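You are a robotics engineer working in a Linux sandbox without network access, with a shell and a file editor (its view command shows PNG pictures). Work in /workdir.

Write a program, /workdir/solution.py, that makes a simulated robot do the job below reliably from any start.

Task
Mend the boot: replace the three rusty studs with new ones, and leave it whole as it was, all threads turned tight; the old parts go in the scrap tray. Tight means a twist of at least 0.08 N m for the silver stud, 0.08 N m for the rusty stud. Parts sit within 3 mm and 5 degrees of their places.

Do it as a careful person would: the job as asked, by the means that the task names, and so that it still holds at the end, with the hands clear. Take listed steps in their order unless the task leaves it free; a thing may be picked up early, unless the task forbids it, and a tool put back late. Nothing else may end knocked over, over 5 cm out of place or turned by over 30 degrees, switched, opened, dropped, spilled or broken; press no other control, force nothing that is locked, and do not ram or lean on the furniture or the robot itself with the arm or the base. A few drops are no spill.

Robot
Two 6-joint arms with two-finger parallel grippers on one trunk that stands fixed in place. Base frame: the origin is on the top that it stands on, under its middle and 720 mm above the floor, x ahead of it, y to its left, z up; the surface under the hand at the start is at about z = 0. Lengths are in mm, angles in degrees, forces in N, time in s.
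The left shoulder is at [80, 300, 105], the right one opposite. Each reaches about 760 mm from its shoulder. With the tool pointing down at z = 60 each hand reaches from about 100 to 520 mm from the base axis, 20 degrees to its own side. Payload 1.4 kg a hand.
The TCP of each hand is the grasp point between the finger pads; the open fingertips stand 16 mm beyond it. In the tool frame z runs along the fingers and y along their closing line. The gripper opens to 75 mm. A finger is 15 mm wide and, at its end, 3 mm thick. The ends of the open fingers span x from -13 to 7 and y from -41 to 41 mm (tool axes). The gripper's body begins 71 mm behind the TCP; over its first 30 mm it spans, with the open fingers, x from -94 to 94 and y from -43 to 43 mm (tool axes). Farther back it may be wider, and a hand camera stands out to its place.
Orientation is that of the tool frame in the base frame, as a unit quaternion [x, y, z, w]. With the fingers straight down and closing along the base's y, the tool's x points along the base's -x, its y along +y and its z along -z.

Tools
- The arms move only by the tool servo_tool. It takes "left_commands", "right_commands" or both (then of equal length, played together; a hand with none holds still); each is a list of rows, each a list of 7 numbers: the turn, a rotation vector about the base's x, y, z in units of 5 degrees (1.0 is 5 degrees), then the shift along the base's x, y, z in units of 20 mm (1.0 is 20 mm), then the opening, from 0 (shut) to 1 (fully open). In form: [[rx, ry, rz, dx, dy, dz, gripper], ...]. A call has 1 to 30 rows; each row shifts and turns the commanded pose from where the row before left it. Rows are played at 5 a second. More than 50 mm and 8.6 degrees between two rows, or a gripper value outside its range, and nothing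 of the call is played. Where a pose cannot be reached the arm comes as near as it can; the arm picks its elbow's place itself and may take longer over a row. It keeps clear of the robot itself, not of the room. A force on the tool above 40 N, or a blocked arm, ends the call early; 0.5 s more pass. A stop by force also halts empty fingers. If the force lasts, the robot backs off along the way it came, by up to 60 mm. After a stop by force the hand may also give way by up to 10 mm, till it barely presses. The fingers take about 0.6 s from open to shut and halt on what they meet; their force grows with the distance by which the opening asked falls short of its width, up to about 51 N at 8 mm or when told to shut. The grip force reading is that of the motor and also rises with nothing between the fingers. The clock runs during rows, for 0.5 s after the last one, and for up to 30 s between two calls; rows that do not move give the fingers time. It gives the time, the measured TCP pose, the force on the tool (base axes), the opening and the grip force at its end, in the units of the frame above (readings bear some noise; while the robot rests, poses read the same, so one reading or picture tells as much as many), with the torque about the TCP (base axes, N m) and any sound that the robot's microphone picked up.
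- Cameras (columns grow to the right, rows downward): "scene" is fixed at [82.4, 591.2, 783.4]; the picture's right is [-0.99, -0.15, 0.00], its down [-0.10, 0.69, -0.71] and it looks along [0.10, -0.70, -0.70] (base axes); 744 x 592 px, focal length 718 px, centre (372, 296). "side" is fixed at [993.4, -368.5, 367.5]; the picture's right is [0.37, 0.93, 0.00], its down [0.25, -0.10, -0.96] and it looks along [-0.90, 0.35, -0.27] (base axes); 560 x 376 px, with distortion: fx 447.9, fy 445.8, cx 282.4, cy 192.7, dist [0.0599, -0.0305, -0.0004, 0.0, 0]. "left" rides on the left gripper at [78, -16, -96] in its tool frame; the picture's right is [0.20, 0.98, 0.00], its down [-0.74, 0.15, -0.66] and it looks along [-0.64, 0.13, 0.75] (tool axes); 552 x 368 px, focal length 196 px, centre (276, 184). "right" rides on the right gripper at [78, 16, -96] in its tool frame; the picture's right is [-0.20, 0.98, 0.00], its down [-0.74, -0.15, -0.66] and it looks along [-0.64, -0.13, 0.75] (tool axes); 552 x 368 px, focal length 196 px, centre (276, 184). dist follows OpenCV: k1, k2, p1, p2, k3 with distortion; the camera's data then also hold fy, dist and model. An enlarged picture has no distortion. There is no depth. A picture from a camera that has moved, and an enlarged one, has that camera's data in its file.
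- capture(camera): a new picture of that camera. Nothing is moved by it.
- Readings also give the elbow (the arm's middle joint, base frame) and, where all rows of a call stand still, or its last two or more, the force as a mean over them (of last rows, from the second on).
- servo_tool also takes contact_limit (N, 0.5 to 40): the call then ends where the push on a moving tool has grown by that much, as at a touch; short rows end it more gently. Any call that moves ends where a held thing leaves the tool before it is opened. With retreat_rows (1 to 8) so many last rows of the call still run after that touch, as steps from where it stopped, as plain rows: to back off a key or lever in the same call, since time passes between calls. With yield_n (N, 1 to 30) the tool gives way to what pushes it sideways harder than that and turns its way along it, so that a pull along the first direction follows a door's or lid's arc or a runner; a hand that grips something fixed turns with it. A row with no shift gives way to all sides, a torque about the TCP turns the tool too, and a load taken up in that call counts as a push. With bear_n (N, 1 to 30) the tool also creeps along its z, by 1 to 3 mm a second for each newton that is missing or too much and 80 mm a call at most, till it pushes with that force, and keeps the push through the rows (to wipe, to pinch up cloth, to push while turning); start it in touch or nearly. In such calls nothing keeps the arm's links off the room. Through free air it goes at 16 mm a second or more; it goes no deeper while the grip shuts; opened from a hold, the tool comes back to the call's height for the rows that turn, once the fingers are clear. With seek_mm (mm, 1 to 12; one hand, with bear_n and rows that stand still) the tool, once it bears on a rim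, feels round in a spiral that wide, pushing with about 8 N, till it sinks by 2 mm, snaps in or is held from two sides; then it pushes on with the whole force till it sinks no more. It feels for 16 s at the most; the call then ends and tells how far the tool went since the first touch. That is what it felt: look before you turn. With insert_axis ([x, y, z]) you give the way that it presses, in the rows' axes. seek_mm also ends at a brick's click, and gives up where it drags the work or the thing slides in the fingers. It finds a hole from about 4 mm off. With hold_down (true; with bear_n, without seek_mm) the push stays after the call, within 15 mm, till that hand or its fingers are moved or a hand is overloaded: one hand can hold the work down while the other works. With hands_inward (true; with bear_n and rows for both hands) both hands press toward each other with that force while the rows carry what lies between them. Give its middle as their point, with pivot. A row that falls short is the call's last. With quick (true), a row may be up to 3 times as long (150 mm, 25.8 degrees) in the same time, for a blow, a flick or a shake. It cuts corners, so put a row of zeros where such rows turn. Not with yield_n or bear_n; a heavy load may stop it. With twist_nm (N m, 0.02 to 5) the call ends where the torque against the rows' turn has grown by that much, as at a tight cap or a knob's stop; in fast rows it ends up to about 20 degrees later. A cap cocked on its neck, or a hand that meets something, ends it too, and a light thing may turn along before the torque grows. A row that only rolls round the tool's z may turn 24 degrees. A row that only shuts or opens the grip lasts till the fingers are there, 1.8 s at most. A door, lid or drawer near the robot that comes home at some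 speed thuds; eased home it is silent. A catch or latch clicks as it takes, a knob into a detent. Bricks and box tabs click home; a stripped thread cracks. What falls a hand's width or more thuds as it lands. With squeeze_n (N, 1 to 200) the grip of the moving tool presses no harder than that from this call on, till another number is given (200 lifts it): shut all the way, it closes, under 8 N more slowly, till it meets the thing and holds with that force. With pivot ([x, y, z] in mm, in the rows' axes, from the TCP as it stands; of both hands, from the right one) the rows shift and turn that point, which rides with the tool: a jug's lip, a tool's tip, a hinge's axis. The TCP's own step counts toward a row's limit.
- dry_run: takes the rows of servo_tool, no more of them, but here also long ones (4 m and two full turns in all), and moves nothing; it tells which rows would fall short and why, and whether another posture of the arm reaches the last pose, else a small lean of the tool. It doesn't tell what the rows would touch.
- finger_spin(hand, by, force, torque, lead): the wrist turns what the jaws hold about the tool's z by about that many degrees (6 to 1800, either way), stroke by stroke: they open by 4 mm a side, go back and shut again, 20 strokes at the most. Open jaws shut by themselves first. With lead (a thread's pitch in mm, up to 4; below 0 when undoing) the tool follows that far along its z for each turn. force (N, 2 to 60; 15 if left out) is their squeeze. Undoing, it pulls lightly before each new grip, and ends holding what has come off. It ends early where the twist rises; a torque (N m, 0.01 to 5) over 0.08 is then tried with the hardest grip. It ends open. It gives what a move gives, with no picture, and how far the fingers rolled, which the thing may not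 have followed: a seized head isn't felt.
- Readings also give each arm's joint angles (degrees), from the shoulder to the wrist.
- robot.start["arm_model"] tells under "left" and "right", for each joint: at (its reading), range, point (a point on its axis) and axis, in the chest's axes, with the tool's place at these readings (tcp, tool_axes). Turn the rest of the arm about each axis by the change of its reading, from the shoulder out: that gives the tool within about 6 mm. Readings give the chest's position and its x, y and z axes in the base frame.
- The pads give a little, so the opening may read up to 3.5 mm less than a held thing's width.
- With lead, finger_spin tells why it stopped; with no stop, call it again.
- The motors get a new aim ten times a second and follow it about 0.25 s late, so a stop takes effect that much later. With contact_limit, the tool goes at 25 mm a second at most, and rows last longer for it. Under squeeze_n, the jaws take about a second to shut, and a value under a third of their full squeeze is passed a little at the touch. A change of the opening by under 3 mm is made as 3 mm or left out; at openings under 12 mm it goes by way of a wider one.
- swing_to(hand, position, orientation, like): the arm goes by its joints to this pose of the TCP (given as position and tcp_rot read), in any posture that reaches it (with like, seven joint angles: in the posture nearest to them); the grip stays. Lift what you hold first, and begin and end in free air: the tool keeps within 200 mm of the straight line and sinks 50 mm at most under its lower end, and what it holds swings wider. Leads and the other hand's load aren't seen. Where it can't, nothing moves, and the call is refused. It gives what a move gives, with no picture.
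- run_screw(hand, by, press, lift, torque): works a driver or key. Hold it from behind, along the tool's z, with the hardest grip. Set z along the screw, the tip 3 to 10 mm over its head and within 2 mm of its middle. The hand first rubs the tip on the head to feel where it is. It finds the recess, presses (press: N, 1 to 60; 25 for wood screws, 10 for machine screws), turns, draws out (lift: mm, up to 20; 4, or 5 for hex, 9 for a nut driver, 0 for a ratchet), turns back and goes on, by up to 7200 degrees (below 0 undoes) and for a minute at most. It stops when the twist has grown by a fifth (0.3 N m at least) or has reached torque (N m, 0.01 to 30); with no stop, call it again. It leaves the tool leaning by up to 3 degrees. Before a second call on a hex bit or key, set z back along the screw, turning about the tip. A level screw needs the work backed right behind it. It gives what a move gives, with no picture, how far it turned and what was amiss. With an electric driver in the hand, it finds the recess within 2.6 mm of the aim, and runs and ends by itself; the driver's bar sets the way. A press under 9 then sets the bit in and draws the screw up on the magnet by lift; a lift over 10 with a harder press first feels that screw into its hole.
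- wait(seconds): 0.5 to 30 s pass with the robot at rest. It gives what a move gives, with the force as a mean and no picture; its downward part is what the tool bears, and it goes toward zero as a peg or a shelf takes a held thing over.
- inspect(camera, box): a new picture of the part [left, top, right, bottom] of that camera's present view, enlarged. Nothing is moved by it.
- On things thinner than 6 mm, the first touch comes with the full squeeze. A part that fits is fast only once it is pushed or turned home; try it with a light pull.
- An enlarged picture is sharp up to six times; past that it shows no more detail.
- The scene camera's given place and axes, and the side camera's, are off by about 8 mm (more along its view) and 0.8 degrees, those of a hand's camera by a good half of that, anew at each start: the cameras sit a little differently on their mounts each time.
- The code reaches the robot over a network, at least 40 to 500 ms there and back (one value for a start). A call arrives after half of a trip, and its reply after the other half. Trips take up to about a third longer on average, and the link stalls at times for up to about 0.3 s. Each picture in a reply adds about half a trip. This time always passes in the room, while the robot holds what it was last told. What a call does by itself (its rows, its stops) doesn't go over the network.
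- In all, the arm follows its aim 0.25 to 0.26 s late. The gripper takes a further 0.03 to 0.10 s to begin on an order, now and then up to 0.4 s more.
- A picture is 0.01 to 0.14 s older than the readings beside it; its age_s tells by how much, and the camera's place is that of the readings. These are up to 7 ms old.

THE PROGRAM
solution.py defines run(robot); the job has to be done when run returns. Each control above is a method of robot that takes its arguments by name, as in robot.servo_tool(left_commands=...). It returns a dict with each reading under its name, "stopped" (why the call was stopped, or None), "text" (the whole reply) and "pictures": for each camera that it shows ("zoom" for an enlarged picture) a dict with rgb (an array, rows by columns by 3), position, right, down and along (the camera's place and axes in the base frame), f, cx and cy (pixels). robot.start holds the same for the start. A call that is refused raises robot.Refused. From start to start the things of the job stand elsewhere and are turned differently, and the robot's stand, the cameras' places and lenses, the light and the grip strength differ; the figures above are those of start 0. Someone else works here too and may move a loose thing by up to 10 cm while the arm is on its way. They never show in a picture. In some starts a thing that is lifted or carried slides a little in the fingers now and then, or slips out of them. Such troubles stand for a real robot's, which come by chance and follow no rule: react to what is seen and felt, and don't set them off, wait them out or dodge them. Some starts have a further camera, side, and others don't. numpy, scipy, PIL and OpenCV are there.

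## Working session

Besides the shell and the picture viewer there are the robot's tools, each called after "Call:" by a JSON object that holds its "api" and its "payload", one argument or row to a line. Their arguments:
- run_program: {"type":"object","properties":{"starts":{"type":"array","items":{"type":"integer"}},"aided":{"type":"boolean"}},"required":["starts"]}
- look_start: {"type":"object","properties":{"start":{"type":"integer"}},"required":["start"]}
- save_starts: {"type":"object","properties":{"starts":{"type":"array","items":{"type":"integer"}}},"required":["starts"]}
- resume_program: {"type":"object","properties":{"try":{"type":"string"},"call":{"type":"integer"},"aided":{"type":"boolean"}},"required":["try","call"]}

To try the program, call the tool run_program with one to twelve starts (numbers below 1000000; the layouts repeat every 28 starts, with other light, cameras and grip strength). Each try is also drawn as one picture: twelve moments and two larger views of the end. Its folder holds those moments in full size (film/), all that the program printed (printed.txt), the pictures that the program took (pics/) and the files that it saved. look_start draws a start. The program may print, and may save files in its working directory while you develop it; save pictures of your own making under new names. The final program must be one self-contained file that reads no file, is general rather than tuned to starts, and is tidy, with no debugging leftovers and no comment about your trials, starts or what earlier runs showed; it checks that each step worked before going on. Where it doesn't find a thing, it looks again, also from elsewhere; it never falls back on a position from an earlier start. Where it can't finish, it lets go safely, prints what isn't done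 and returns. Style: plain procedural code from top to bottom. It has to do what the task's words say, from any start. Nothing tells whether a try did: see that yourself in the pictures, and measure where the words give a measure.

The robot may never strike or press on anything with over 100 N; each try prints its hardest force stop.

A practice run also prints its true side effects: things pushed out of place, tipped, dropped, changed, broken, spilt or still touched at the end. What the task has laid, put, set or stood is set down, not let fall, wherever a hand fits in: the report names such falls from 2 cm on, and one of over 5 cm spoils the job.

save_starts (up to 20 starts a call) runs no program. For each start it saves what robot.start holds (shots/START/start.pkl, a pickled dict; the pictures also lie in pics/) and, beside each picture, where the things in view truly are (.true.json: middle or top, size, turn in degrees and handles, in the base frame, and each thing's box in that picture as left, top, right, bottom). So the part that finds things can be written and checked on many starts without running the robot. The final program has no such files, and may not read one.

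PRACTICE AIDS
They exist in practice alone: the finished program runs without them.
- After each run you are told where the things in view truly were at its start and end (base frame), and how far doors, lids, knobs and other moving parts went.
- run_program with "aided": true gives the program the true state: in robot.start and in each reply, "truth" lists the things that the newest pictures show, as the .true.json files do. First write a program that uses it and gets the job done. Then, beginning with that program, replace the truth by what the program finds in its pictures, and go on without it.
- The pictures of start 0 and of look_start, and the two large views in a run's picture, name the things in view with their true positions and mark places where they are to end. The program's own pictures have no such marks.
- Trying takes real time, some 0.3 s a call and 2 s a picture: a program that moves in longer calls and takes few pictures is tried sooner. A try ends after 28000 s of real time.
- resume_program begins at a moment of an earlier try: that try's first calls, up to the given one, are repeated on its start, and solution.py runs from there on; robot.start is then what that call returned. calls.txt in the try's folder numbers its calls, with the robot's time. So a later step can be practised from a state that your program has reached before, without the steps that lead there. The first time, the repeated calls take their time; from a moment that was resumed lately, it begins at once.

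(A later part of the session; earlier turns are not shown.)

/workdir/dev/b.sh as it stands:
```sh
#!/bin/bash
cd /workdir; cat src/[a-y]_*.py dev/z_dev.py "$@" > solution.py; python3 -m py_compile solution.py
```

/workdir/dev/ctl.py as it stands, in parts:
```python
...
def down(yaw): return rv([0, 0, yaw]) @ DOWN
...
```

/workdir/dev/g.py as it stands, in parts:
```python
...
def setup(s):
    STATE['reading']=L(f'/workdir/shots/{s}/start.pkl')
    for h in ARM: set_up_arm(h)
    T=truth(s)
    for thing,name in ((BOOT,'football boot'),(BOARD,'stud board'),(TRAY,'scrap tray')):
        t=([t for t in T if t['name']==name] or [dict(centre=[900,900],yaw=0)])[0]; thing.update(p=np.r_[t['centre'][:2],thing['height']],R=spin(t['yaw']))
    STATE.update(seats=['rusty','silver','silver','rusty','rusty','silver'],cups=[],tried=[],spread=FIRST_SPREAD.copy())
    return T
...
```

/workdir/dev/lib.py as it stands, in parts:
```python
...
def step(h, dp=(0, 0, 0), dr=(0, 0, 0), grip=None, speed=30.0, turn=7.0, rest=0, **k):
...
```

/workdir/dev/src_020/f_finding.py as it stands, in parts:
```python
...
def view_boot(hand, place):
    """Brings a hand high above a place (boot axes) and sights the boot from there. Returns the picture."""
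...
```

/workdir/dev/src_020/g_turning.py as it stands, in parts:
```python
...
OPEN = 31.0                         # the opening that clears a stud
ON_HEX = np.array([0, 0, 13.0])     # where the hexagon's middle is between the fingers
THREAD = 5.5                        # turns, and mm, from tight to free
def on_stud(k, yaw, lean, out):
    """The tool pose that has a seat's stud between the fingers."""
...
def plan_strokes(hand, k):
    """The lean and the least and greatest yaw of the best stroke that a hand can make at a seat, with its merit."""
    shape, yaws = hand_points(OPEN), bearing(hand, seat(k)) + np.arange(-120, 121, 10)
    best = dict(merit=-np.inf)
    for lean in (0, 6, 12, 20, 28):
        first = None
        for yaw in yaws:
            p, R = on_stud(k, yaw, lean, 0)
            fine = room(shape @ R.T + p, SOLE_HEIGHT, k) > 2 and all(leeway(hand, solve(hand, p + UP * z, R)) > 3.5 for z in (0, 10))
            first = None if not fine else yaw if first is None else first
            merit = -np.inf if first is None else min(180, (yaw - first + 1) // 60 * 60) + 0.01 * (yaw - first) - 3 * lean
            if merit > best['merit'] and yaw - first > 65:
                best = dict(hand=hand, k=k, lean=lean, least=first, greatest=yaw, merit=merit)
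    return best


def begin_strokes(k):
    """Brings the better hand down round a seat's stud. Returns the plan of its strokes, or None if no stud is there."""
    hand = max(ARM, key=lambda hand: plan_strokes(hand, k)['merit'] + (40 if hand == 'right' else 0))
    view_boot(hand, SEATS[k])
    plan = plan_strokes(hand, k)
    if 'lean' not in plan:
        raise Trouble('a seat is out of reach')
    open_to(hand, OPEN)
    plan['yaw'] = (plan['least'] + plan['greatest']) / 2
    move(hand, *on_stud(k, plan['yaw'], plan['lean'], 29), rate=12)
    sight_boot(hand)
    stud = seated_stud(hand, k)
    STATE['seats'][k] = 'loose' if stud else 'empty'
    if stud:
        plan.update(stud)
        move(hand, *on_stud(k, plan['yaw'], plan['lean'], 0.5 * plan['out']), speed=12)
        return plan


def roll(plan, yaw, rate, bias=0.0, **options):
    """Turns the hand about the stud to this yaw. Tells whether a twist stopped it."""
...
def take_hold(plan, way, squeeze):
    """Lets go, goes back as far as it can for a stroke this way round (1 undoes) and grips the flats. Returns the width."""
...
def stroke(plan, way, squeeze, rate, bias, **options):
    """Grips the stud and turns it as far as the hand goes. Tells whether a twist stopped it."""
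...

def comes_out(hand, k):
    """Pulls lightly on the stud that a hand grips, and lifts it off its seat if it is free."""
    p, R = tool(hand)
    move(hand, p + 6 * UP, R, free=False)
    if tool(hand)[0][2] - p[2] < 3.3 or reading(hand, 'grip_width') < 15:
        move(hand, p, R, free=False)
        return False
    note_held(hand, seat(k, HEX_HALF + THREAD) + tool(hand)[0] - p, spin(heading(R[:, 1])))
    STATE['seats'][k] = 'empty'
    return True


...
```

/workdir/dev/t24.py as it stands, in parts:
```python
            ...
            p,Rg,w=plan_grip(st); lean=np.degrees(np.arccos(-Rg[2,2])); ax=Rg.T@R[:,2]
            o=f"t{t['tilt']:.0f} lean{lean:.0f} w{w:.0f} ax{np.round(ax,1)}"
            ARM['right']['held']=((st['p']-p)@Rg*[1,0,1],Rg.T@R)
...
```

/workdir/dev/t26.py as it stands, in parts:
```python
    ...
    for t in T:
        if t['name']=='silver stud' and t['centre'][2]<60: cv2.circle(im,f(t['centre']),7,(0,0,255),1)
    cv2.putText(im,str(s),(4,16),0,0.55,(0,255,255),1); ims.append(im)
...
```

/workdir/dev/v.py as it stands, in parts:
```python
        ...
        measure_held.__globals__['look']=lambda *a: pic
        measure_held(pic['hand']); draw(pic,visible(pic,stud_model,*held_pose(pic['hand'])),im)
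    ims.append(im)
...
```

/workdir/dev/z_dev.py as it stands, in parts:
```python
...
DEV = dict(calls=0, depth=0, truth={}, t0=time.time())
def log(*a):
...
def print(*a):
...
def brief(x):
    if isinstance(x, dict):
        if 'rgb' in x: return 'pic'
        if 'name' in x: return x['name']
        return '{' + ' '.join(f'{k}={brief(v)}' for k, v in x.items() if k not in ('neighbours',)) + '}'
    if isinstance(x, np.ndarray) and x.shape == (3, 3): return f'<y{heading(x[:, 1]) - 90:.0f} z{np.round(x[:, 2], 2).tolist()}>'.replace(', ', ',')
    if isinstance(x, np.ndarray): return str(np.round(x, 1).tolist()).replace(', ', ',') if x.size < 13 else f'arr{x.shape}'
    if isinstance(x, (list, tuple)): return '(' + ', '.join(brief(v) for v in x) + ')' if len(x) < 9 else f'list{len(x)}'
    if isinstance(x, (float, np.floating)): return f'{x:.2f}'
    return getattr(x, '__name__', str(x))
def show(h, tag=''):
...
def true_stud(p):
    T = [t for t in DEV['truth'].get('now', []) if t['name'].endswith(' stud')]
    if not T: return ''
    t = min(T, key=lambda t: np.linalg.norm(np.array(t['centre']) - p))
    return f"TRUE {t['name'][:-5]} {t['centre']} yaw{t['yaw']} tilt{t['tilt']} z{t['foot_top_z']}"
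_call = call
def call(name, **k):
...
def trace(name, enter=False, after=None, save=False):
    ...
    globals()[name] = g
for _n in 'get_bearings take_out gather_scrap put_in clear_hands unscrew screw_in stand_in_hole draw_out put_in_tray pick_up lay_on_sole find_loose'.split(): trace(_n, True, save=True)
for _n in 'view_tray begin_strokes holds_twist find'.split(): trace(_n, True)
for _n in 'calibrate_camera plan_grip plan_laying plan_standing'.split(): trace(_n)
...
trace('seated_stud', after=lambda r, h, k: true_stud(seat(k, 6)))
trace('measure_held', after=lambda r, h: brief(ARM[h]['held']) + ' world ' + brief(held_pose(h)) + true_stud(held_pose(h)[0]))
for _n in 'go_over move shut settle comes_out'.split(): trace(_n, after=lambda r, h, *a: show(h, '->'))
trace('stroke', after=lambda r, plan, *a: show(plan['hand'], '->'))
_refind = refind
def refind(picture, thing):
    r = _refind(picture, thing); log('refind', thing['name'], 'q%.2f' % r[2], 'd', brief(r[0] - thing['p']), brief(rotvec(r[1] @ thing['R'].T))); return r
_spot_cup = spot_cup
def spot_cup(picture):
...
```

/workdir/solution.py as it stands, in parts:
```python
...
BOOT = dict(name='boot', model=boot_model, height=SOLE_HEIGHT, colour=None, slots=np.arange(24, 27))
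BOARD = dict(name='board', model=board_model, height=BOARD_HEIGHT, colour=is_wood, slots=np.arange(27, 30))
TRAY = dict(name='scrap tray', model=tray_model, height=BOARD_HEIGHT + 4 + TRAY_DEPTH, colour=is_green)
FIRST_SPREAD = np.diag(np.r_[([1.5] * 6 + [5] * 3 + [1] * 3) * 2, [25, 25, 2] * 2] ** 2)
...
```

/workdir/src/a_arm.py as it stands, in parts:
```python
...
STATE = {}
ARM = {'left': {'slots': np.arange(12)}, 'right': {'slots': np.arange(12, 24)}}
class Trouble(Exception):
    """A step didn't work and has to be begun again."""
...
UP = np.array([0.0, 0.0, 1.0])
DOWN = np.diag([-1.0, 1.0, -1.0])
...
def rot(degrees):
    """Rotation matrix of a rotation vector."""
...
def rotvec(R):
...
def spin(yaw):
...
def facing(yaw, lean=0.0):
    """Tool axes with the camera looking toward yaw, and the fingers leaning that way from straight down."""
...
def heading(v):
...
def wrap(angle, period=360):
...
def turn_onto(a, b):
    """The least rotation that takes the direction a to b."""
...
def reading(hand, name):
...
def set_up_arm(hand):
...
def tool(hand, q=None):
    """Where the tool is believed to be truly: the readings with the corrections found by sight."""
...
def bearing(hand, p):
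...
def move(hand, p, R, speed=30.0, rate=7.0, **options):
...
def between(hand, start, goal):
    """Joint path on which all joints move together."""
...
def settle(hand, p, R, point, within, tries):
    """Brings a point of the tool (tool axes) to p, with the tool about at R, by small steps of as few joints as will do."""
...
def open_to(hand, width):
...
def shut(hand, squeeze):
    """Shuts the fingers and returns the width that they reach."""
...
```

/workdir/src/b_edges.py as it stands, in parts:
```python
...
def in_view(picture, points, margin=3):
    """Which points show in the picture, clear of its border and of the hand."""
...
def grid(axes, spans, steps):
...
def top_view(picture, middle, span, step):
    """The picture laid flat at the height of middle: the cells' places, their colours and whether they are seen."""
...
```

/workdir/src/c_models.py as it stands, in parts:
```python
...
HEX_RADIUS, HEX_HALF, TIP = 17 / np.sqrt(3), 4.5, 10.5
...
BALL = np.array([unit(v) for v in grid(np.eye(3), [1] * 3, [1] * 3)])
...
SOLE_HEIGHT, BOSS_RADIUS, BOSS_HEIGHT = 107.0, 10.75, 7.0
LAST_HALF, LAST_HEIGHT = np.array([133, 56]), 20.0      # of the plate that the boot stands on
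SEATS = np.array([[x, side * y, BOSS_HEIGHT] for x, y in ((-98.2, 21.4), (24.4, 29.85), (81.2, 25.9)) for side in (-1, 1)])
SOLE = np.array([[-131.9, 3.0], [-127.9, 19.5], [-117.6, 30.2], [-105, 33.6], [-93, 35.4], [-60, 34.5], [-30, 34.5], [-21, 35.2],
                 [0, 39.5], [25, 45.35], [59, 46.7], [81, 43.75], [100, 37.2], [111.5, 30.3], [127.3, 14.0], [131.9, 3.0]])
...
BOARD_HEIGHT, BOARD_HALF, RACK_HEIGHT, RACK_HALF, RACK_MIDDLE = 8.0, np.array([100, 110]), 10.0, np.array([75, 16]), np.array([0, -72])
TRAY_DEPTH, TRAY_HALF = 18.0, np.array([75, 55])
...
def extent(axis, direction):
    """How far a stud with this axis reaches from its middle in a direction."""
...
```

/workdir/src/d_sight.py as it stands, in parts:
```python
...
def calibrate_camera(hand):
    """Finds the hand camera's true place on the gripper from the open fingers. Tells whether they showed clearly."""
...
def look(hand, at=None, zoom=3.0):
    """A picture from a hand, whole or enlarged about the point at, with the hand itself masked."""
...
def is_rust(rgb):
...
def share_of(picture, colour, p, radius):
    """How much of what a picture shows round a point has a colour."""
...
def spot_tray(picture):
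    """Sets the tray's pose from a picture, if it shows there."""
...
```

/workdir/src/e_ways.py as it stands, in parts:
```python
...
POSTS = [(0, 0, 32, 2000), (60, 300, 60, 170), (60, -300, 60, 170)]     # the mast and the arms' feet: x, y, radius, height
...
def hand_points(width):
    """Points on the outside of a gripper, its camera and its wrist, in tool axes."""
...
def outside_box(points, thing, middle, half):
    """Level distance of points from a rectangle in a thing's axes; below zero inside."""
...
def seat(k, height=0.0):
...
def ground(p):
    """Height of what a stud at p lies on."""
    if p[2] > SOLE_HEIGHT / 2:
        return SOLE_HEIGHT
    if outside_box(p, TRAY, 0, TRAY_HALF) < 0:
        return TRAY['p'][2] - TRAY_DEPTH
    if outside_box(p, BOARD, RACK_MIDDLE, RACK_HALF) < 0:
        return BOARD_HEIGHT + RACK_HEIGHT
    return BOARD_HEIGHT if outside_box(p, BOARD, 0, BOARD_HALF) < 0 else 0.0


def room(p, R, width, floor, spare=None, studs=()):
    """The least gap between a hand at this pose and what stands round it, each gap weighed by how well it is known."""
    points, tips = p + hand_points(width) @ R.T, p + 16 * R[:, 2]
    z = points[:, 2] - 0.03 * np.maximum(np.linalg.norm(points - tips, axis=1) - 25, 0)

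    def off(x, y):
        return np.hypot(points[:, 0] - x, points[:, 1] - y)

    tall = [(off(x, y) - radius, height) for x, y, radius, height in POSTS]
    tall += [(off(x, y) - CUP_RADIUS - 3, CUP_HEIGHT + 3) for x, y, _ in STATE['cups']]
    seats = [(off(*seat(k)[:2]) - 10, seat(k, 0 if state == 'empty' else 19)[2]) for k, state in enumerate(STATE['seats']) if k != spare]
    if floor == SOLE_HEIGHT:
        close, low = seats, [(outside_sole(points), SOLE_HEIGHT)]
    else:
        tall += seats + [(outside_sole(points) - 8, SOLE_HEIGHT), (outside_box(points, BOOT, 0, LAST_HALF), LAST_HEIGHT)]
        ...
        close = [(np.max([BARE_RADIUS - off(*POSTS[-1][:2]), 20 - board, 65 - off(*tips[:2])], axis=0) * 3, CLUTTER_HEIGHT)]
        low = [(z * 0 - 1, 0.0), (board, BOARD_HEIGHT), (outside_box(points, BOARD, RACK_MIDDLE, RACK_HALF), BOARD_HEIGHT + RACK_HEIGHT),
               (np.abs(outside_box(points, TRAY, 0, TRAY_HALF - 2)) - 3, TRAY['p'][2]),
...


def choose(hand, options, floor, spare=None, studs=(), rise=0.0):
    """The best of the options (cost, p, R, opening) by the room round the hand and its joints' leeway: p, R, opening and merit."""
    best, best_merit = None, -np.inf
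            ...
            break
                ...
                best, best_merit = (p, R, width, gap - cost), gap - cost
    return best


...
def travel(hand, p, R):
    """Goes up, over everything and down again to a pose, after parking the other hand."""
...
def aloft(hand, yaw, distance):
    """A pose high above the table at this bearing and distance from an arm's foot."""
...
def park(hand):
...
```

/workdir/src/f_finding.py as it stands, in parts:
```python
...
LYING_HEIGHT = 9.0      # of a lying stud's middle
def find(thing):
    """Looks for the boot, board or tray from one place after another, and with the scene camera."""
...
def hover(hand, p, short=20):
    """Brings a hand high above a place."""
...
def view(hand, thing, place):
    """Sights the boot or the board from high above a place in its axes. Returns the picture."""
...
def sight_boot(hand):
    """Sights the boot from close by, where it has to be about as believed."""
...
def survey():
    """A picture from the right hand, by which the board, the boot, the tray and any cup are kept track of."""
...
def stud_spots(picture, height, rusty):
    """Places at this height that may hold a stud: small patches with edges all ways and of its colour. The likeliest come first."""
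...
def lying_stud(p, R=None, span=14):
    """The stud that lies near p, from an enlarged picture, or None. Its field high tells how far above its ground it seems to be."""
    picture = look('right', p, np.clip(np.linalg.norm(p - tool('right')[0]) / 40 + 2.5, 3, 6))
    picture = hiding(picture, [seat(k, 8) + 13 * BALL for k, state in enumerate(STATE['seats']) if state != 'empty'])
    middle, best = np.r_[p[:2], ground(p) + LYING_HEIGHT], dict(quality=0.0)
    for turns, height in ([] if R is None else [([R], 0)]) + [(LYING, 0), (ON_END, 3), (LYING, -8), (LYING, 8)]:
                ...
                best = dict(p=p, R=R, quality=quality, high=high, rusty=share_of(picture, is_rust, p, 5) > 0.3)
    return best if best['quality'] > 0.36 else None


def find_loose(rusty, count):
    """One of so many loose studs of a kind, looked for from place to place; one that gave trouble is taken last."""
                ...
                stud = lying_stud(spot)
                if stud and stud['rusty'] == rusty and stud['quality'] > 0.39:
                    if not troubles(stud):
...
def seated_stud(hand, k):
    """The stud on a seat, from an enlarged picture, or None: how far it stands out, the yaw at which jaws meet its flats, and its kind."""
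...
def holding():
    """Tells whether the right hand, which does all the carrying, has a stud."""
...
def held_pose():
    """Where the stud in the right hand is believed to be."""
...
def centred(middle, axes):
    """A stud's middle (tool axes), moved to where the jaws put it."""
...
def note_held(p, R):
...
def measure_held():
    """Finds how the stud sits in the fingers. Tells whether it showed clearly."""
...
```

```bash
cd /workdir; python3 - <<'E'
def sub(f,a,b):
    s=open(f).read(); assert s.count(a)==1,(f,a,s.count(a)); open(f,'w').write(s.replace(a,b))
f='src/e_ways.py'
sub(f,"        return SOLE_HEIGHT\n","        on_boss = min(np.linalg.norm((p - seat(k))[:2]) for k in range(len(SEATS))) < BOSS_RADIUS\n        return SOLE_HEIGHT + BOSS_HEIGHT * on_boss\n")
sub(f,"    if floor == SOLE_HEIGHT:\n","    if floor >= SOLE_HEIGHT:\n")
sub(f,"low = [(z * 0 - 1, 0.0),","low = [(-np.inf, 0.0),")
f='src/f_finding.py'
sub(f,'''"""The stud that lies near p, from an enlarged picture, or None. Its field high tells how far above its ground it seems to be."""''','''"""What an enlarged picture shows near p: a stud's pose, the fit's quality, its seeming height over its ground and its kind."""''')
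sub(f,"LYING_HEIGHT], dict(quality=0.0)","LYING_HEIGHT], dict(p=p, quality=0.0, rusty=None)")
sub(f,"    return best if best['quality'] > 0.36 else None\n","    return best\n")
sub(f,"if stud and stud['rusty'] == rusty and stud['quality'] > 0.39:","if stud['rusty'] == rusty and stud['quality'] > 0.38:")
f='src/g_turning.py'
sub(f,"    shape, yaws = hand_points(OPEN), bearing(hand, seat(k)) + np.arange(-120, 121, 10)\n","    yaws = bearing(hand, seat(k)) + np.arange(-120, 121, 10)\n")
sub(f,"room(shape @ R.T + p, SOLE_HEIGHT, k) > 2","room(p, R, OPEN, SOLE_HEIGHT, k) > 2")
sub(f,"view_boot(hand, SEATS[k])","view(hand, BOOT, SEATS[k])")
s=open(f).read()
a=s.index('def comes_out(')
s=s[:a]+'''def step_back(plan):
    """Lets go of a seat's stud and lifts the fingers clear of it."""
    open_to(plan['hand'], OPEN)
    move(plan['hand'], *on_stud(plan['k'], plan['yaw'], plan['lean'], 25), speed=12)


def comes_out(k):
    """Pulls lightly on the stud that the right hand grips, and lifts it off its seat if it is free."""
    p, R = tool('right')
    move('right', p + 6 * UP, R, free=False)
    if tool('right')[0][2] - p[2] < 3.3 or reading('right', 'grip_width') < 15:
        move('right', p, R, free=False)
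        return False
    note_held(seat(k, HEX_HALF + THREAD) + tool('right')[0] - p, spin(heading(R[:, 1])))
    STATE['seats'][k] = 'empty'
    return True


def unscrew(k):
    """Undoes a seat's stud. The right hand ends holding it; the left one leaves it standing in its hole."""
    plan = begin_strokes(k)
    while plan:
        stroke(plan, 1, 35, 12 if plan['out'] > 0.4 else 7, 0.5)
        if plan['hand'] == 'left' and plan['out'] > THREAD + 1.3:
            return step_back(plan)
        if plan['hand'] == 'right' and plan['out'] > THREAD - 1 and comes_out(k):
            return
        if plan['out'] > THREAD + 2.5:
            raise Trouble('a stud did not come off')


def holds_twist(plan):
    """Turns the stud on in small steps until it forces the jaws apart, which takes about 0.25 N m. Tells whether it did."""
    hand = plan['hand']
    narrowest = take_hold(plan, -1, 19)
    start = plan['yaw']
    for turn in range(3, 31, 3):
        roll(plan, start - turn, 3, -0.5)
        narrowest = min(narrowest, reading(hand, 'grip_width'))
        if narrowest < 16.9 and reading(hand, 'grip_width') > narrowest + 0.35:
            return True
    plan['flats'] = plan['yaw']
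    return False


def screw_in(k):
    """Turns the stud that stands on a seat home and tight."""
    plan = begin_strokes(k)
    if not plan:
        raise Trouble('the new stud is not on its seat')
    while True:
        if plan['out'] > 1.5:
            stroke(plan, -1, 20, 12, -1.5)
        elif (stroke(plan, -1, 20, 7, -1.5, twist_nm=0.12) or plan['out'] < -1) and holds_twist(plan):
            break
        plan['strokes'] = plan.get('strokes', 0) + 1
        if plan['out'] < -3 or plan['strokes'] > 45:
            raise Trouble('a stud turns without getting tight')
    step_back(plan)
    sight_boot(plan['hand'])
    stud = seated_stud(plan['hand'], k)
    if not stud or stud['out'] > 1.2:
        raise Trouble('a stud is not home')
    STATE['seats'][k] = 'silver'
'''
open(f,'w').write(s)
E
cat > src/h_carrying.py <<'E'


# ---------------------------------------------------------------- carrying studs
# Only a grip aslant from the dome's side lets the hand, leaning the other way, hold a stud upright. Where there is no
# room for that grip, the stud is first taken from above and laid down where there is.

ASLANT = np.array([1.0, 0, 12.5])   # where the hexagon's middle is in a slanting grip


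def finger_tips(R, width):
    """Height of the lowest fingertip over the TCP."""
    return (np.array([[x, side * (width / 2 + 3), 16] for x in (-6, 6) for side in (-1, 1)]) @ R[2]).min()


def slanting_grips(p, axis):
    rise = np.degrees(np.arcsin(np.clip(axis[2], -1, 1)))
    turns = [((47 - slant) / 3, facing(heading(axis), rise - slant)) for slant in (47, 44, 41, 39)]
    return [(cost, p - R @ ASLANT, R, OPEN) for cost, R in turns]


def upright_grips(p, axis, floor):
    """Grips from above at every yaw; those with the dome toward the camera, upright and well open cost least."""
    options = []
    for turn in range(0, 360, 15):
        for lean, sideways in ((0, 0), (12, 0), (-12, 0), (25, 0), (-25, 0), (0, 12), (0, -12)):
            R = spin(heading(axis) + turn) @ rot([sideways, -lean, 0]) @ DOWN
            ahead, behind = extent(axis, R[:, 1]), extent(axis, -R[:, 1])
            middle = p + axis * [1, 1, 0] + R[:, 1] * ((ahead - behind) / 2 - axis * [1, 1, 0] @ R[:, 1])
            for play in (7, 4):
                width = round(ahead + behind + 2 * play)
                depth = min(12.5, (floor + 3.5 - middle[2] - finger_tips(R, width)) / -R[2, 2])
                cost = min(3.0, abs(turn - 180) / 10, 1.5 + abs(wrap(turn)) / 10) + abs(lean) / 12 + abs(sideways) / 6 + (7 - play) * 0.7
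                options.append((cost, middle - depth * R[:, 2], R, width))
    return options


def plan_grip(stud, near=None):
    """The best grip on a lying stud, if possible with the tool's axes near these; for a new stud, a slanting one where there is room."""
    floor, axis, high = ground(stud['p']), stud['R'][:, 2], UP * np.clip(stud['high'], -5, 5)
    options = upright_grips(stud['p'] - high, axis, floor)
    if not stud['rusty']:
        options += [(cost - (11 if 'laid' in stud else 7), *rest) for cost, *rest in slanting_grips(stud['p'] - high, axis)]
    if near is not None:
        options = [(cost + min(3.0, np.linalg.norm(rotvec(R @ near.T)) / 10), p, R, width) for cost, p, R, width in options]
    grip = choose('right', options, floor, studs=stud['neighbours'], rise=20) or choose('right', options, floor, rise=10)
    if not grip:
        raise Trouble('there is no room to grip a stud')
    return grip[0] + high, grip[1], grip[2]


def look_again(stud, span):
    """The stud's pose from where the hand is now."""
    seen = lying_stud(stud['p'], stud['R'], span)
    if seen['rusty'] != stud['rusty'] or seen['quality'] < (0.28 if np.linalg.norm(seen['p'] - stud['p']) < 6 else 0.36):
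        raise Trouble('a stud is not where it was seen')
    return dict(stud, **seen)


def floor_spots(picture):
    return stud_spots(picture, 13, False)[:8] + stud_spots(picture, 13, True)[:3]


def pick_up(stud):
    """Takes a lying stud with the right hand, looking at it anew from lower and lower down."""
    STATE['tried'].append(stud['p'])
    if 'laid' not in stud:
        hover('right', stud['p'])
        picture = survey()
        stud = look_again(stud, 25)
        stud['neighbours'] = [spot for spot in floor_spots(picture) if np.linalg.norm(spot - stud['p']) > 20]
    p, R, width = plan_grip(stud)
    open_to('right', width)
    height = None
    for _ in range(5):
        if height is None:
            height = 40
            travel('right', p + UP * height, R)
            survey()
        stud = look_again(stud, 14 if height < 40 else 20)
        p, R, width = plan_grip(stud, R)
        p_now, R_now = tool('right')
        if np.linalg.norm((p - p_now)[:2]) > 18 or np.linalg.norm(rotvec(R @ R_now.T)) > 20:
            height = None
        elif height > 20:
            height = 20
            move('right', p + UP * height, R, speed=12)
        else:
            break
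    else:
        raise Trouble('no grip on a stud could be settled on')
    open_to('right', width)
    move('right', p + 14 * UP, R, speed=10)
    settle('right', p + 14 * UP + R @ ON_HEX, R, ON_HEX, 1.3, 3)
    move('right', p, R, speed=4, free=False)
    if tool('right')[0][2] > p[2] + 2:
        move('right', p - 2 * UP, R, speed=4, free=False)
    if tool('right')[0][2] > p[2] + 3.5:
        raise Trouble('the fingers met something beside a stud')
    if shut('right', 25) < 12:
        raise Trouble('the fingers missed a stud')
    note_held(stud['p'], stud['R'])
    move('right', tool('right')[0] + 24 * UP, R, speed=8)
    measure_held()


def lowered(place, R):
    """The tool position that has the held stud over a place, with it or the fingers on the floor there, and the stud's fall from it."""
    middle, axes = STATE['held']
    bottom = R[2] @ middle - extent(R @ axes[:, 2], -UP)
    fall = max(0.0, bottom - finger_tips(R, 24))
    return place - R @ middle * [1, 1, 0] + UP * (fall - bottom), fall


def let_go():
    """Opens the fingers round a stud that has been set down and lifts them clear. Returns the stud's pose."""
    pose = held_pose()
    open_to('right', reading('right', 'grip_width') + 11)
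    STATE['held'] = None
    p, R = tool('right')
    move('right', p + 26 * UP, R, speed=8)
    return pose


def set_down(p, R):
    """Lowers the held stud toward a tool pose until the floor stops it, and lets go. Returns the stud's pose."""
    held_pose()
    move('right', p + 8 * UP, R, speed=12)
    for height in np.arange(3, -22, -3.5):
        before = tool('right')[0][2]
        move('right', p + UP * height, R, speed=4, free=False)
        if tool('right')[0][2] > max(before - 1.2, p[2] + height + 3):
            move('right', tool('right')[0] - UP, R, free=False)
            return let_go()
    raise Trouble('the floor was not felt under a stud')


def stations(picture, spots):
    """Free places near the right arm's foot and on the rack."""
    places = [np.r_[POSTS[-1][:2], 0] + spin(yaw) @ [distance, 0, 0] for distance in (135, 165, 195, 225) for yaw in range(-60, 41, 20)]
    places = [p for p in places if outside_box(p, BOARD, 0, BOARD_HALF) > 25 and outside_box(p, BOOT, 0, LAST_HALF) > 60]
    places += [BOARD['p'] + BOARD['R'] @ np.r_[RACK_MIDDLE + [x, 0], RACK_HEIGHT] for x in (-62, -25, 25, 62)]
    return [p for p in places if in_view(picture, p) and outside_box(p, TRAY, 0, TRAY_HALF) > 25
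            and all(np.linalg.norm((p - spot)[:2]) > 40 for spot in spots)]


def plan_laying(places, spots):
    """The tool pose that lays the held stud level on one of the places, if possible so that it can be taken aslant."""
    axis = DOWN @ STATE['held'][1][:, 2]
    level = spin(-heading(axis)) @ turn_onto(axis, axis * [1, 1, 0] + [1e-3, 0, 0]) @ DOWN
    turns = [(cost + abs(sideways) / 10, rot([sideways, -rise, 0]) @ level)
             for cost, rise in ((0, 3), (3, 20), (9, -20), (11, -38)) for sideways in (0, 15, -15)] + [(16, spin(-heading(axis)) @ DOWN)]
    options, away = [], np.arange(84, 277, 12)
    for place in places:
        yaws = bearing('right', place) + away
        grips = [choose('right', slanting_grips(place + 8.5 * UP, spin(yaw)[:, 0]), place[2], studs=spots, rise=20) for yaw in yaws]
        merits = np.array([grip[3] if grip else -6 for grip in grips])
        merits = np.minimum(merits, np.convolve(np.pad(merits, 1, constant_values=-6), [0.35, 0.3, 0.35], 'valid')) - abs(away - 180) / 60
        for yaw, merit in zip(yaws, merits):
            for cost, R in turns:
                p, fall = lowered(place, spin(yaw) @ R)
                options.append((cost + fall - merit, p, spin(yaw) @ R, OPEN))
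    pose = choose('right', options, BOARD_HEIGHT + RACK_HEIGHT, studs=spots, rise=15)
    if not pose:
        raise Trouble('there is no room to lay a stud down')
    return pose[:2]


def lay_down():
    """Lays the held stud down near the right arm's foot, and returns it as it is seen to lie."""
    travel('right', *aloft('right', -10, 140))
    picture = survey()
    spots = floor_spots(picture)
    measure_held()
    p, R = plan_laying(stations(picture, spots), spots)
    travel('right', p + 35 * UP, R)
    survey()
    p, R = set_down(p, R)
    return look_again(dict(p=p, R=R, rusty=False, laid=True, neighbours=spots), 22)


def plan_standing(k):
    """The tool's axes with which the right hand can stand its stud in a seat's hole, or None."""
    middle, axes = STATE['held']
    upright = turn_onto(DOWN @ axes[:, 2], UP) @ DOWN
    if upright[2, 2] > -0.55 or upright[2] @ middle - TIP > finger_tips(upright, 17) - 1.5:
        return None
    turns = [spin(yaw + 90 - heading(upright[:, 1])) @ upright for yaw in range(0, 360, 8)]
    options = [(abs(wrap(heading(R[:, 1]) - 90 - bearing('right', seat(k)))) / 45, seat(k, TIP) - R @ middle, R, OPEN) for R in turns]
    pose = choose('right', options, SOLE_HEIGHT, k, rise=8)
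    return pose and pose[1]


def stand_in_hole(k):
    """Sets the held stud upright in a seat's hole, and lets go once the hole is felt and seen to hold it."""
    view('right', BOOT, SEATS[k])
    measure_held()
    R = plan_standing(k)
    if R is None:
        raise Trouble('the stud sits badly in the fingers')
    travel('right', seat(k, TIP + 28) - R @ STATE['held'][0], R)
    for height, aside in ((12, None), (5, 0), (5, 0), (5, 1.5), (5, -1.5)):
        sight_boot('right')
        if not measure_held():
            raise Trouble('the stud in the fingers is not seen clearly')
        middle, axes = STATE['held']
        R = turn_onto(held_pose()[1][:, 2], UP) @ tool('right')[1]
        if R[2, 2] > -0.52:
            raise Trouble('the stud has turned in the fingers')
        tip, along = middle - TIP * axes[:, 2], np.cross(R[:, 1], UP)
        move('right', seat(k, height) - R @ tip, R, speed=8)
        if aside is None:
            continue
        sight_boot('right')
        target = seat(k) + aside * R[:, 1]
        settle('right', target + 2.5 * UP, R, tip, 1.0, 3)
        ends = []
        for shift in (0, 4, -5, 5):
            move('right', target + shift * along - 2.5 * UP - R @ tip, R, speed=2.5, free=False)
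            ends.append(tool('right')[0])
        move('right', (ends[-1] + ends[-2]) / 2 - 1.5 * UP, R, free=False)
        sight_boot('right')
        if measure_held() and np.linalg.norm(ends[-1] - ends[-2]) < 4:
            p, axes = held_pose()
            error = p - TIP * axes[:, 2] - seat(k)
            if abs(error @ R[:, 1]) < 1.2 and abs(error @ along) < 2.5 and error[2] < 1.2:
                STATE['seats'][k] = 'loose'
                let_go()
                return
        move('right', seat(k, 6) - R @ tip, R, speed=8)
    raise Trouble('the stud did not find its hole')


def draw_out(k):
    """Takes the stud that stands loose in a seat's hole with the right hand."""
    view('right', BOOT, SEATS[k])
    stud = seated_stud('right', k) or dict(flats=0.0)
    options = [(abs(wrap(yaw - stud['flats'], 60)) / 10 + lean / 20, *on_stud(k, yaw, lean, THREAD - lean / 24), OPEN)
               for yaw in bearing('right', seat(k)) + np.arange(-40, 41, 5) for lean in range(0, 46, 5)]
    grip = choose('right', options, SOLE_HEIGHT, k, rise=10)
    if not grip:
        raise Trouble('the old stud is out of reach')
    p, R = (grip[0] - BOOT['p']) @ BOOT['R'], BOOT['R'].T @ grip[1]
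    open_to('right', OPEN)
    travel('right', grip[0] + 26 * UP, grip[1])
    for height in (12, 0):
        sight_boot('right')
        move('right', BOOT['p'] + BOOT['R'] @ p + UP * height, BOOT['R'] @ R, speed=8)
    settle('right', BOOT['p'] + BOOT['R'] @ (p + R @ ON_HEX), BOOT['R'] @ R, ON_HEX, 1.3, 2)
    if shut('right', 30) < 14 or not comes_out(k):
        raise Trouble('the old stud did not come out')


def view_tray():
    """Brings the right hand high above the tray. Returns the places of the rusty studs in it."""
    for _ in range(4):
        hover('right', TRAY['p'], 15)
        picture = survey()
        if not spot_tray(picture):
            find(TRAY)
        elif np.linalg.norm((TRAY['p'] - tool('right')[0])[:2]) < 50:
            places, colours, seen = top_view(picture, TRAY['p'] - UP * (TRAY_DEPTH - LYING_HEIGHT), 100, 1.0)
            rust = (is_rust(colours) & seen & (outside_box(places, TRAY, 0, TRAY_HALF) < 0)).astype(np.uint8)
            _, _, sizes, middles = cv2.connectedComponentsWithStats(cv2.morphologyEx(rust, cv2.MORPH_OPEN, np.ones((3, 3))))
            return [places[int(y), int(x)] for (x, y), area in zip(middles[1:], sizes[1:, 4]) for _ in range(int(area / 330 + 0.7))]
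    raise Trouble('the scrap tray is not where it was seen')


def put_in_tray():
    """Sets the held stud down on a free part of the tray's floor."""
    others = view_tray()
    measure_held()
    floor, yaw, options = TRAY['p'] - UP * TRAY_DEPTH, bearing('right', TRAY['p']), []
    for place in floor + grid(TRAY['R'].T[:2], [40, 20], [20, 20]):
        cost = sum(max(0.0, 45 - np.linalg.norm((place - other)[:2])) / 3 for other in others) + np.linalg.norm(place - floor) / 50
        for turn in (0, 40, -40):
            for lean in (0, 12, 25):
                p, fall = lowered(place, facing(yaw + turn, lean))
                options.append((cost + fall / 2 + (abs(turn) + 2 * lean) / 40, p, facing(yaw + turn, lean), OPEN))
    pose = choose('right', options, floor[2], studs=others)
    if not pose:
        raise Trouble('the scrap tray is out of reach')
    p, R = pose[:2]
    travel('right', p + 60 * UP, R)
    if share_of(look('right'), is_green, np.r_[(p + R @ STATE['held'][0])[:2], floor[2]], 18) < 0.7:
        raise Trouble('the scrap tray has been moved')
    set_down(p, R)
E
cat > src/i_job.py <<'E'


# ---------------------------------------------------------------- the job


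def get_bearings():
    """Finds the boot, its rusty studs, the board and the tray."""
    find(BOOT)
    shares = np.full(len(SEATS), np.nan)
    for k in (4, 3, 5, 2, 1, 0):
        if np.isnan(shares[k]):
            picture = view('right', BOOT, SEATS[k])
            for j in range(len(SEATS)):
                if in_view(picture, seat(j, 10) + 8 * BALL).all():
                    shares[j] = share_of(picture, is_rust, seat(j, 10), 5)
    if np.isnan(shares).any() or (shares > 0.3).sum() != WORN:
        raise Trouble('the rusty studs are not seen clearly')
    STATE['seats'] = ['rusty' if share > 0.3 else 'silver' for share in shares]
    find(BOARD)
    view('right', BOARD, np.r_[RACK_MIDDLE, 0])
    find(TRAY)
    survey()


def take_out(k):
    """Brings the stud of a seat into the tray."""
    if STATE['seats'][k] != 'empty':
        unscrew(k)
    if STATE['seats'][k] != 'empty':
        draw_out(k)
    if holding():
        put_in_tray()


def gather_scrap(count):
    """Sees that so many rusty studs are in the tray, and fetches any that fell on the way."""
    for _ in range(count + 1):
        if not holding():
            missing = count - len(view_tray())
            if missing <= 0:
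                return
            pick_up(find_loose(True, missing))
        put_in_tray()
    raise Trouble('a rusty stud is missing from the tray')


def put_in(k):
    """Fetches a new stud and screws it tight into a seat."""
    if STATE['seats'][k] == 'empty':
        if not holding():
            pick_up(find_loose(False, STATE['seats'].count('empty')))
        for _ in range(4):
            held_pose()
            if plan_standing(k) is not None:
                break
            pick_up(lay_down())
        stand_in_hole(k)
    screw_in(k)


def attempt(step, *arguments, tries=5):
    """Runs a step until it works, with the hands made free in between. Tells whether it worked."""
    for _ in range(tries):
        try:
            for hand in ARM:
                if ARM[hand]['opening'] == 0 and not (hand == 'right' and holding()):
                    open_to(hand, OPEN)
            step(*arguments)
            return True
        except Trouble as trouble:
            print(f'{step.__name__}: {trouble}')
    return False


def clear_hands():
    if holding():
        lay_down()
    for hand in ARM:
        if not ARM[hand]['parked']:
            park(hand)


def run(robot):
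    STATE.update(robot=robot, reading=robot.start, seats=['unknown'] * len(SEATS), spread=FIRST_SPREAD.copy(), held=None, cups=[], tried=[])
    for hand in ARM:
        set_up_arm(hand)
        calibrate_camera(hand)
    undone = []
    if attempt(get_bearings):
        worn = [k for k, state in enumerate(STATE['seats']) if state == 'rusty']
        emptied = []
        for k in worn:
            attempt(take_out, k)
            if STATE['seats'][k] == 'empty':
                emptied.append(k)
                attempt(gather_scrap, len(emptied), tries=3)
            else:
                undone.append(f'the rusty stud of seat {k + 1} is not out')
        undone += [f'seat {k + 1} has no tight new stud' for k in emptied if not attempt(put_in, k, tries=8)]
        if not attempt(gather_scrap, len(emptied), tries=2):
            undone.append('a rusty stud is not in the tray')
    else:
        undone.append('the boot, board or tray was not found')
    attempt(clear_hands)
    print('Not done: ' + '; '.join(undone) if undone else 'The boot is mended.')
E
sed -i "s/^SOLE = np.array/WORN = 3                # how many of the seats hold rusty studs\nSOLE = np.array/" src/c_models.py
cat > dev/t32.py <<'E'
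from g import *
G=plan_grip.__globals__
for s in range(int(sys.argv[1]),28,int(sys.argv[2])):
    T=setup(s); t0=time.time(); out=[]
    if s in (25,26): BOARD.update(p=np.array([345,-478 if s==25 else -430,8.]),R=spin(-90)); TRAY.update(p=BOARD['p']+[40,0,22],R=spin(-90))
    STATE['cups']=[np.r_[t['centre'][:2],95.] for t in T if 'cup' in t['name']]
    loose=[t for t in T if t['name']=='silver stud' and t['centre'][2]<60]
    STATE['seats']=['empty','silver','silver','empty','empty','silver']
    G['in_view']=lambda *a: True
    for t in loose:
        R=spin(t['yaw'])@rot([0,t['tilt'],0]); nb=[np.array(u['centre'],float) for u in loose if u is not t]
        p=np.array(t['centre'],float)-1.8*R[:,2]; p[2]=ground(p)+extent(R[:,2],-UP)
        st=dict(p=p,R=R,rusty=False,high=0,neighbours=nb); o=f"t{t['tilt']:.0f}"
        try:
            for i in range(4):
                p,Rg,w=plan_grip(st); lean=np.degrees(np.arccos(np.clip(-Rg[2,2],-1,1))); STATE['held']=(centred((st['p']-p)@Rg,Rg.T@st['R']),Rg.T@st['R'])
                o+=f" L{lean:.0f}a{heading(STATE['held'][1][:,2]):.0f}"
                ok=[plan_standing(k) is not None for k in (0,3,4)]
                if any(ok): o+=' '+''.join('Y' if v else '-' for v in ok); break
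                p2,R2=plan_laying(stations(None,nb),nb); h=STATE['held']; Rs=R2@h[1]; Rs=turn_onto(Rs[:,2],Rs[:,2]*[1,1,0])@Rs; p=p2+R2@h[0]; p[2]=ground(p)+8.5
                st=dict(p=p,R=Rs,rusty=False,high=0,neighbours=nb,laid=True); o+=f" >{np.round(p).astype(int).tolist()}".replace(', ',',')
        except Trouble as e: o+=str(e)
        out.append(o)
    print(s,' | '.join(out),round(time.time()-t0),flush=True)
E
(python3 dev/t32.py 0 2 > /tmp/a.txt & python3 dev/t32.py 1 2 > /tmp/b.txt; wait); sort -n /tmp/a.txt /tmp/b.txt
```

```text
0 t110 L12a-180 >[263,-243,26] L41a-180 YYY | t90 L39a180 YYY | t90 L12a0 >[263,-367,26] L44a180 YYY 2
1 t90 L12a-75 >[259,-347,26] L47a180 YYY | t90 L12a-0 >[259,-347,26] L47a-180 YYY | t90 L12a-165 >[257,-310,26] L44a180 YYY 3
2 t90 L0a-90 >[263,-292,26] L47a-180 YYY | t78 L12a-78 >[261,-242,26] L44a-180 YYY | t91 L12a15 >[263,-292,26] L47a180 YYY 3
3 t90 L0a-0 >[225,-300,8] L41a-180 YYY | t90 L25a180 >[142,-443,8] L41a180 YYY | t90 L12a-0 >[142,-443,8] L41a-180 YYY 5
4 t90 L0a-0 >[263,-280,26] L47a-180 YYY | t90 L12a90 >[263,-280,26] L47a180 YYY | t90 L12a180 >[195,-300,8] L41a-180 YYY 3
5 t90 L0a105 >[331,-321,26] L41a-180 YYY | t90 L0a-0 >[322,-197,26] L41a180 YYY | t90 L12a180 >[322,-197,26] L41a-180 YYY 5
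6 t90 L25a-76 >[307,-170,26] L41a180 YYY | t90 L41a180 YYY | t90 L25a0 >[163,-387,8] L41a-180 YYY 4
7 t90 L0a-0 >[276,-290,26] L47a180 YYY | t90 L0a15 >[276,-290,26] L47a180 YYY | t90 L12a-0 >[276,-290,26] L47a180 YYY 4
8 t74 L12a-90 >[263,-193,26] L41a180 YYY | t90 L39a-180 YYY | t90 L0a-0 >[263,-230,26] L47a180 YYY 2
9 t90 L12a-165 >[225,-300,8] L41a-180 YYY | t90 L25a-132 >[225,-300,8] L41a180 YYY | t90 L0a-90 >[294,-285,26] L47a180 YYY 6
10 t90 L0a-90 >[214,-269,26] L47a180 YYY | t110 L12a-166 >[211,-305,26] L44a-180 YYY | t90 L12a180 >[211,-305,26] L44a-180 YYY 3
11 t90 L12a-75 >[158,-469,8] L41a180 YYY | t90 L0a-0 >[142,-443,8] L41a180 YYY | t90 L25a-0 >[142,-443,8] L41a-180 YYY 6
12 t42 L12a-117 >[325,-216,26] L41a180 YYY | t90 L12a-0 >[243,-233,8] L41a-180 YYY | t90 L41a-180 YYY 3
13 t90 L12a-0 >[256,-399,26] L47a180 YYY | t90 L12a-0 >[256,-399,26] L47a-180 YYY | t90 L12a0 >[256,-399,26] L47a-180 YYY 3
14 t90 L25a-48 >[215,-356,8] L41a180 YYY | t105 L12a-0 >[215,-244,8] L41a-180 YYY | t90 L47a180 YYY 4
15 t90 L12a75 >[263,-280,26] L47a180 YYY | t110 L0a60 >[263,-280,26] L47a180 YYY | t90 L12a61 >[263,-280,26] L47a180 YYY 3
16 t90 L12a0 >[277,-334,26] L44a180 YYY | t90 L0a105 >[277,-334,26] L44a180 YYY | t90 L12a-165 >[195,-300,8] L41a180 YYY 4
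17 t90 L12a-31 >[263,-367,26] L47a180 YYY | t90 L0a0 >[263,-367,26] L47a-180 YYY | t90 L12a180 >[263,-367,26] L41a180 YYY 3
18 t90 L0a-15 >[250,-329,26] L47a180 YYY | t90 L12a149 >[257,-243,26] L47a-180 YYY | t90 L12a31 >[257,-243,26] L47a-180 YYY 3
19 t90 L0a-15 >[206,-350,26] L47a-180 YYY | t90 L12a-180 >[206,-350,26] L47a-180 YYY | t90 L12a-0 >[206,-350,26] L47a-180 YYY 2
20 t90 L0a0 >[263,-280,26] L47a180 YYY | t90 L0a90 >[263,-280,26] L47a180 YYY | t90 L0a135 >[263,-280,26] L44a180 YYY 3
21 t90 L12a0 >[300,-213,26] L41a-180 YYY | t90 L12a180 >[128,-417,8] L41a-180 YYY | t90 L12a-0 >[300,-213,26] L41a180 YYY 5
22 t90 L44a-180 YYY | t90 L0a-60 >[238,-180,26] L41a180 YYY | t90 L12a-180 >[187,-346,8] L41a-180 YYY 2
23 t90 L12a75 >[260,-294,26] L47a-180 YYY | t90 L12a-75 >[260,-244,26] L44a180 YYY | t90 L12a-165 >[187,-346,8] L41a180 YYY 4
24 t90 L0a60 >[263,-367,26] L47a180 YYY | t90 L12a0 >[263,-367,26] L47a-180 YYY | t90 L12a-0 >[263,-367,26] L47a-180 YYY 3
25 t90 L12a180 >[163,-387,8] L41a180 YYY | t90 L0a-120 >[273,-416,26] L47a180 YYY | t90 L0a-105 >[273,-416,26] L47a180 YYY 4
26 t90 L12a-105 >[273,-368,26] L47a-180 YYY | t90 L12a-180 >[195,-300,8] L41a180 YYY | t97 L12a-0 >[273,-368,26] L47a180 YYY 4
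27 t90 L12a-0 >[269,-294,26] L47a180 YYY | t90 L12a-0 >[269,-294,26] L47a180 YYY | t90 L12a15 >[269,-294,26] L47a-180 YYY 4
```

```bash
cd /workdir; python3 - <<'E'
def sub(f,a,b):
    s=open(f).read(); assert s.count(a)==1,(f,a,s.count(a)); open(f,'w').write(s.replace(a,b))
f='dev/z_dev.py'
sub(f,"pick_up lay_on_sole find_loose'","pick_up lay_down find_loose'")
sub(f,"'view_tray begin_strokes holds_twist find'","'view_tray begin_strokes holds_twist find set_down'")
sub(f,"trace('measure_held', after=lambda r, h: brief(ARM[h]['held']) + ' world ' + brief(held_pose(h)) + true_stud(held_pose(h)[0]))","trace('measure_held', after=lambda r: brief(STATE['held']) + ' world ' + brief(held_pose()) + true_stud(held_pose()[0]))")
sub(f,"for _n in 'go_over move shut settle comes_out'.split()","trace('comes_out', after=lambda r, k: show('right', '->'))\ntrace('roll', after=lambda r, plan, *a: show(plan['hand'], '->'))\nfor _n in 'go_over move shut settle'.split()")
sub(f,"trace('stroke', after=lambda r, plan, *a: show(plan['hand'], '->'))","trace('stroke', after=lambda r, plan, *a: 'out%.2f ' % plan['out'] + true_stud(seat(plan['k'], 6)))")
sub(f,"        if 'name' in x: return x['name']\n","        if 'name' in x: return x['name']\n        if 'greatest' in x and DEV.get('plan') is x: return 'plan'\n        if 'greatest' in x: DEV['plan'] = x\n")
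sub(f,"    r = _refind(picture, thing); log(","    r = _refind(picture, thing)\n    if r[3] is not None: log(")
sub(f,"brief(rotvec(r[1] @ thing['R'].T))); return r","brief(rotvec(r[1] @ thing['R'].T)))\n    return r")
sub(f,"    t = min(T, key=lambda t: np.linalg.norm(np.array(t['centre']) - p))\n","    t = min(T, key=lambda t: np.linalg.norm(np.array(t['centre']) - p))\n    if np.linalg.norm(np.array(t['centre']) - p) > 30: return 'TRUE none'\n")
E
sed -i "s/STATE.update(seats=\['rusty'/STATE.update(held=None,seats=['rusty'/" dev/g.py
sed -i "s/measure_held(pic\['hand'\])/measure_held()/; s/held_pose(pic\['hand'\])/held_pose()/" dev/v.py
dev/b.sh; python3 -m pyflakes solution.py 2>/dev/null | head
```

```text
(no output)
```

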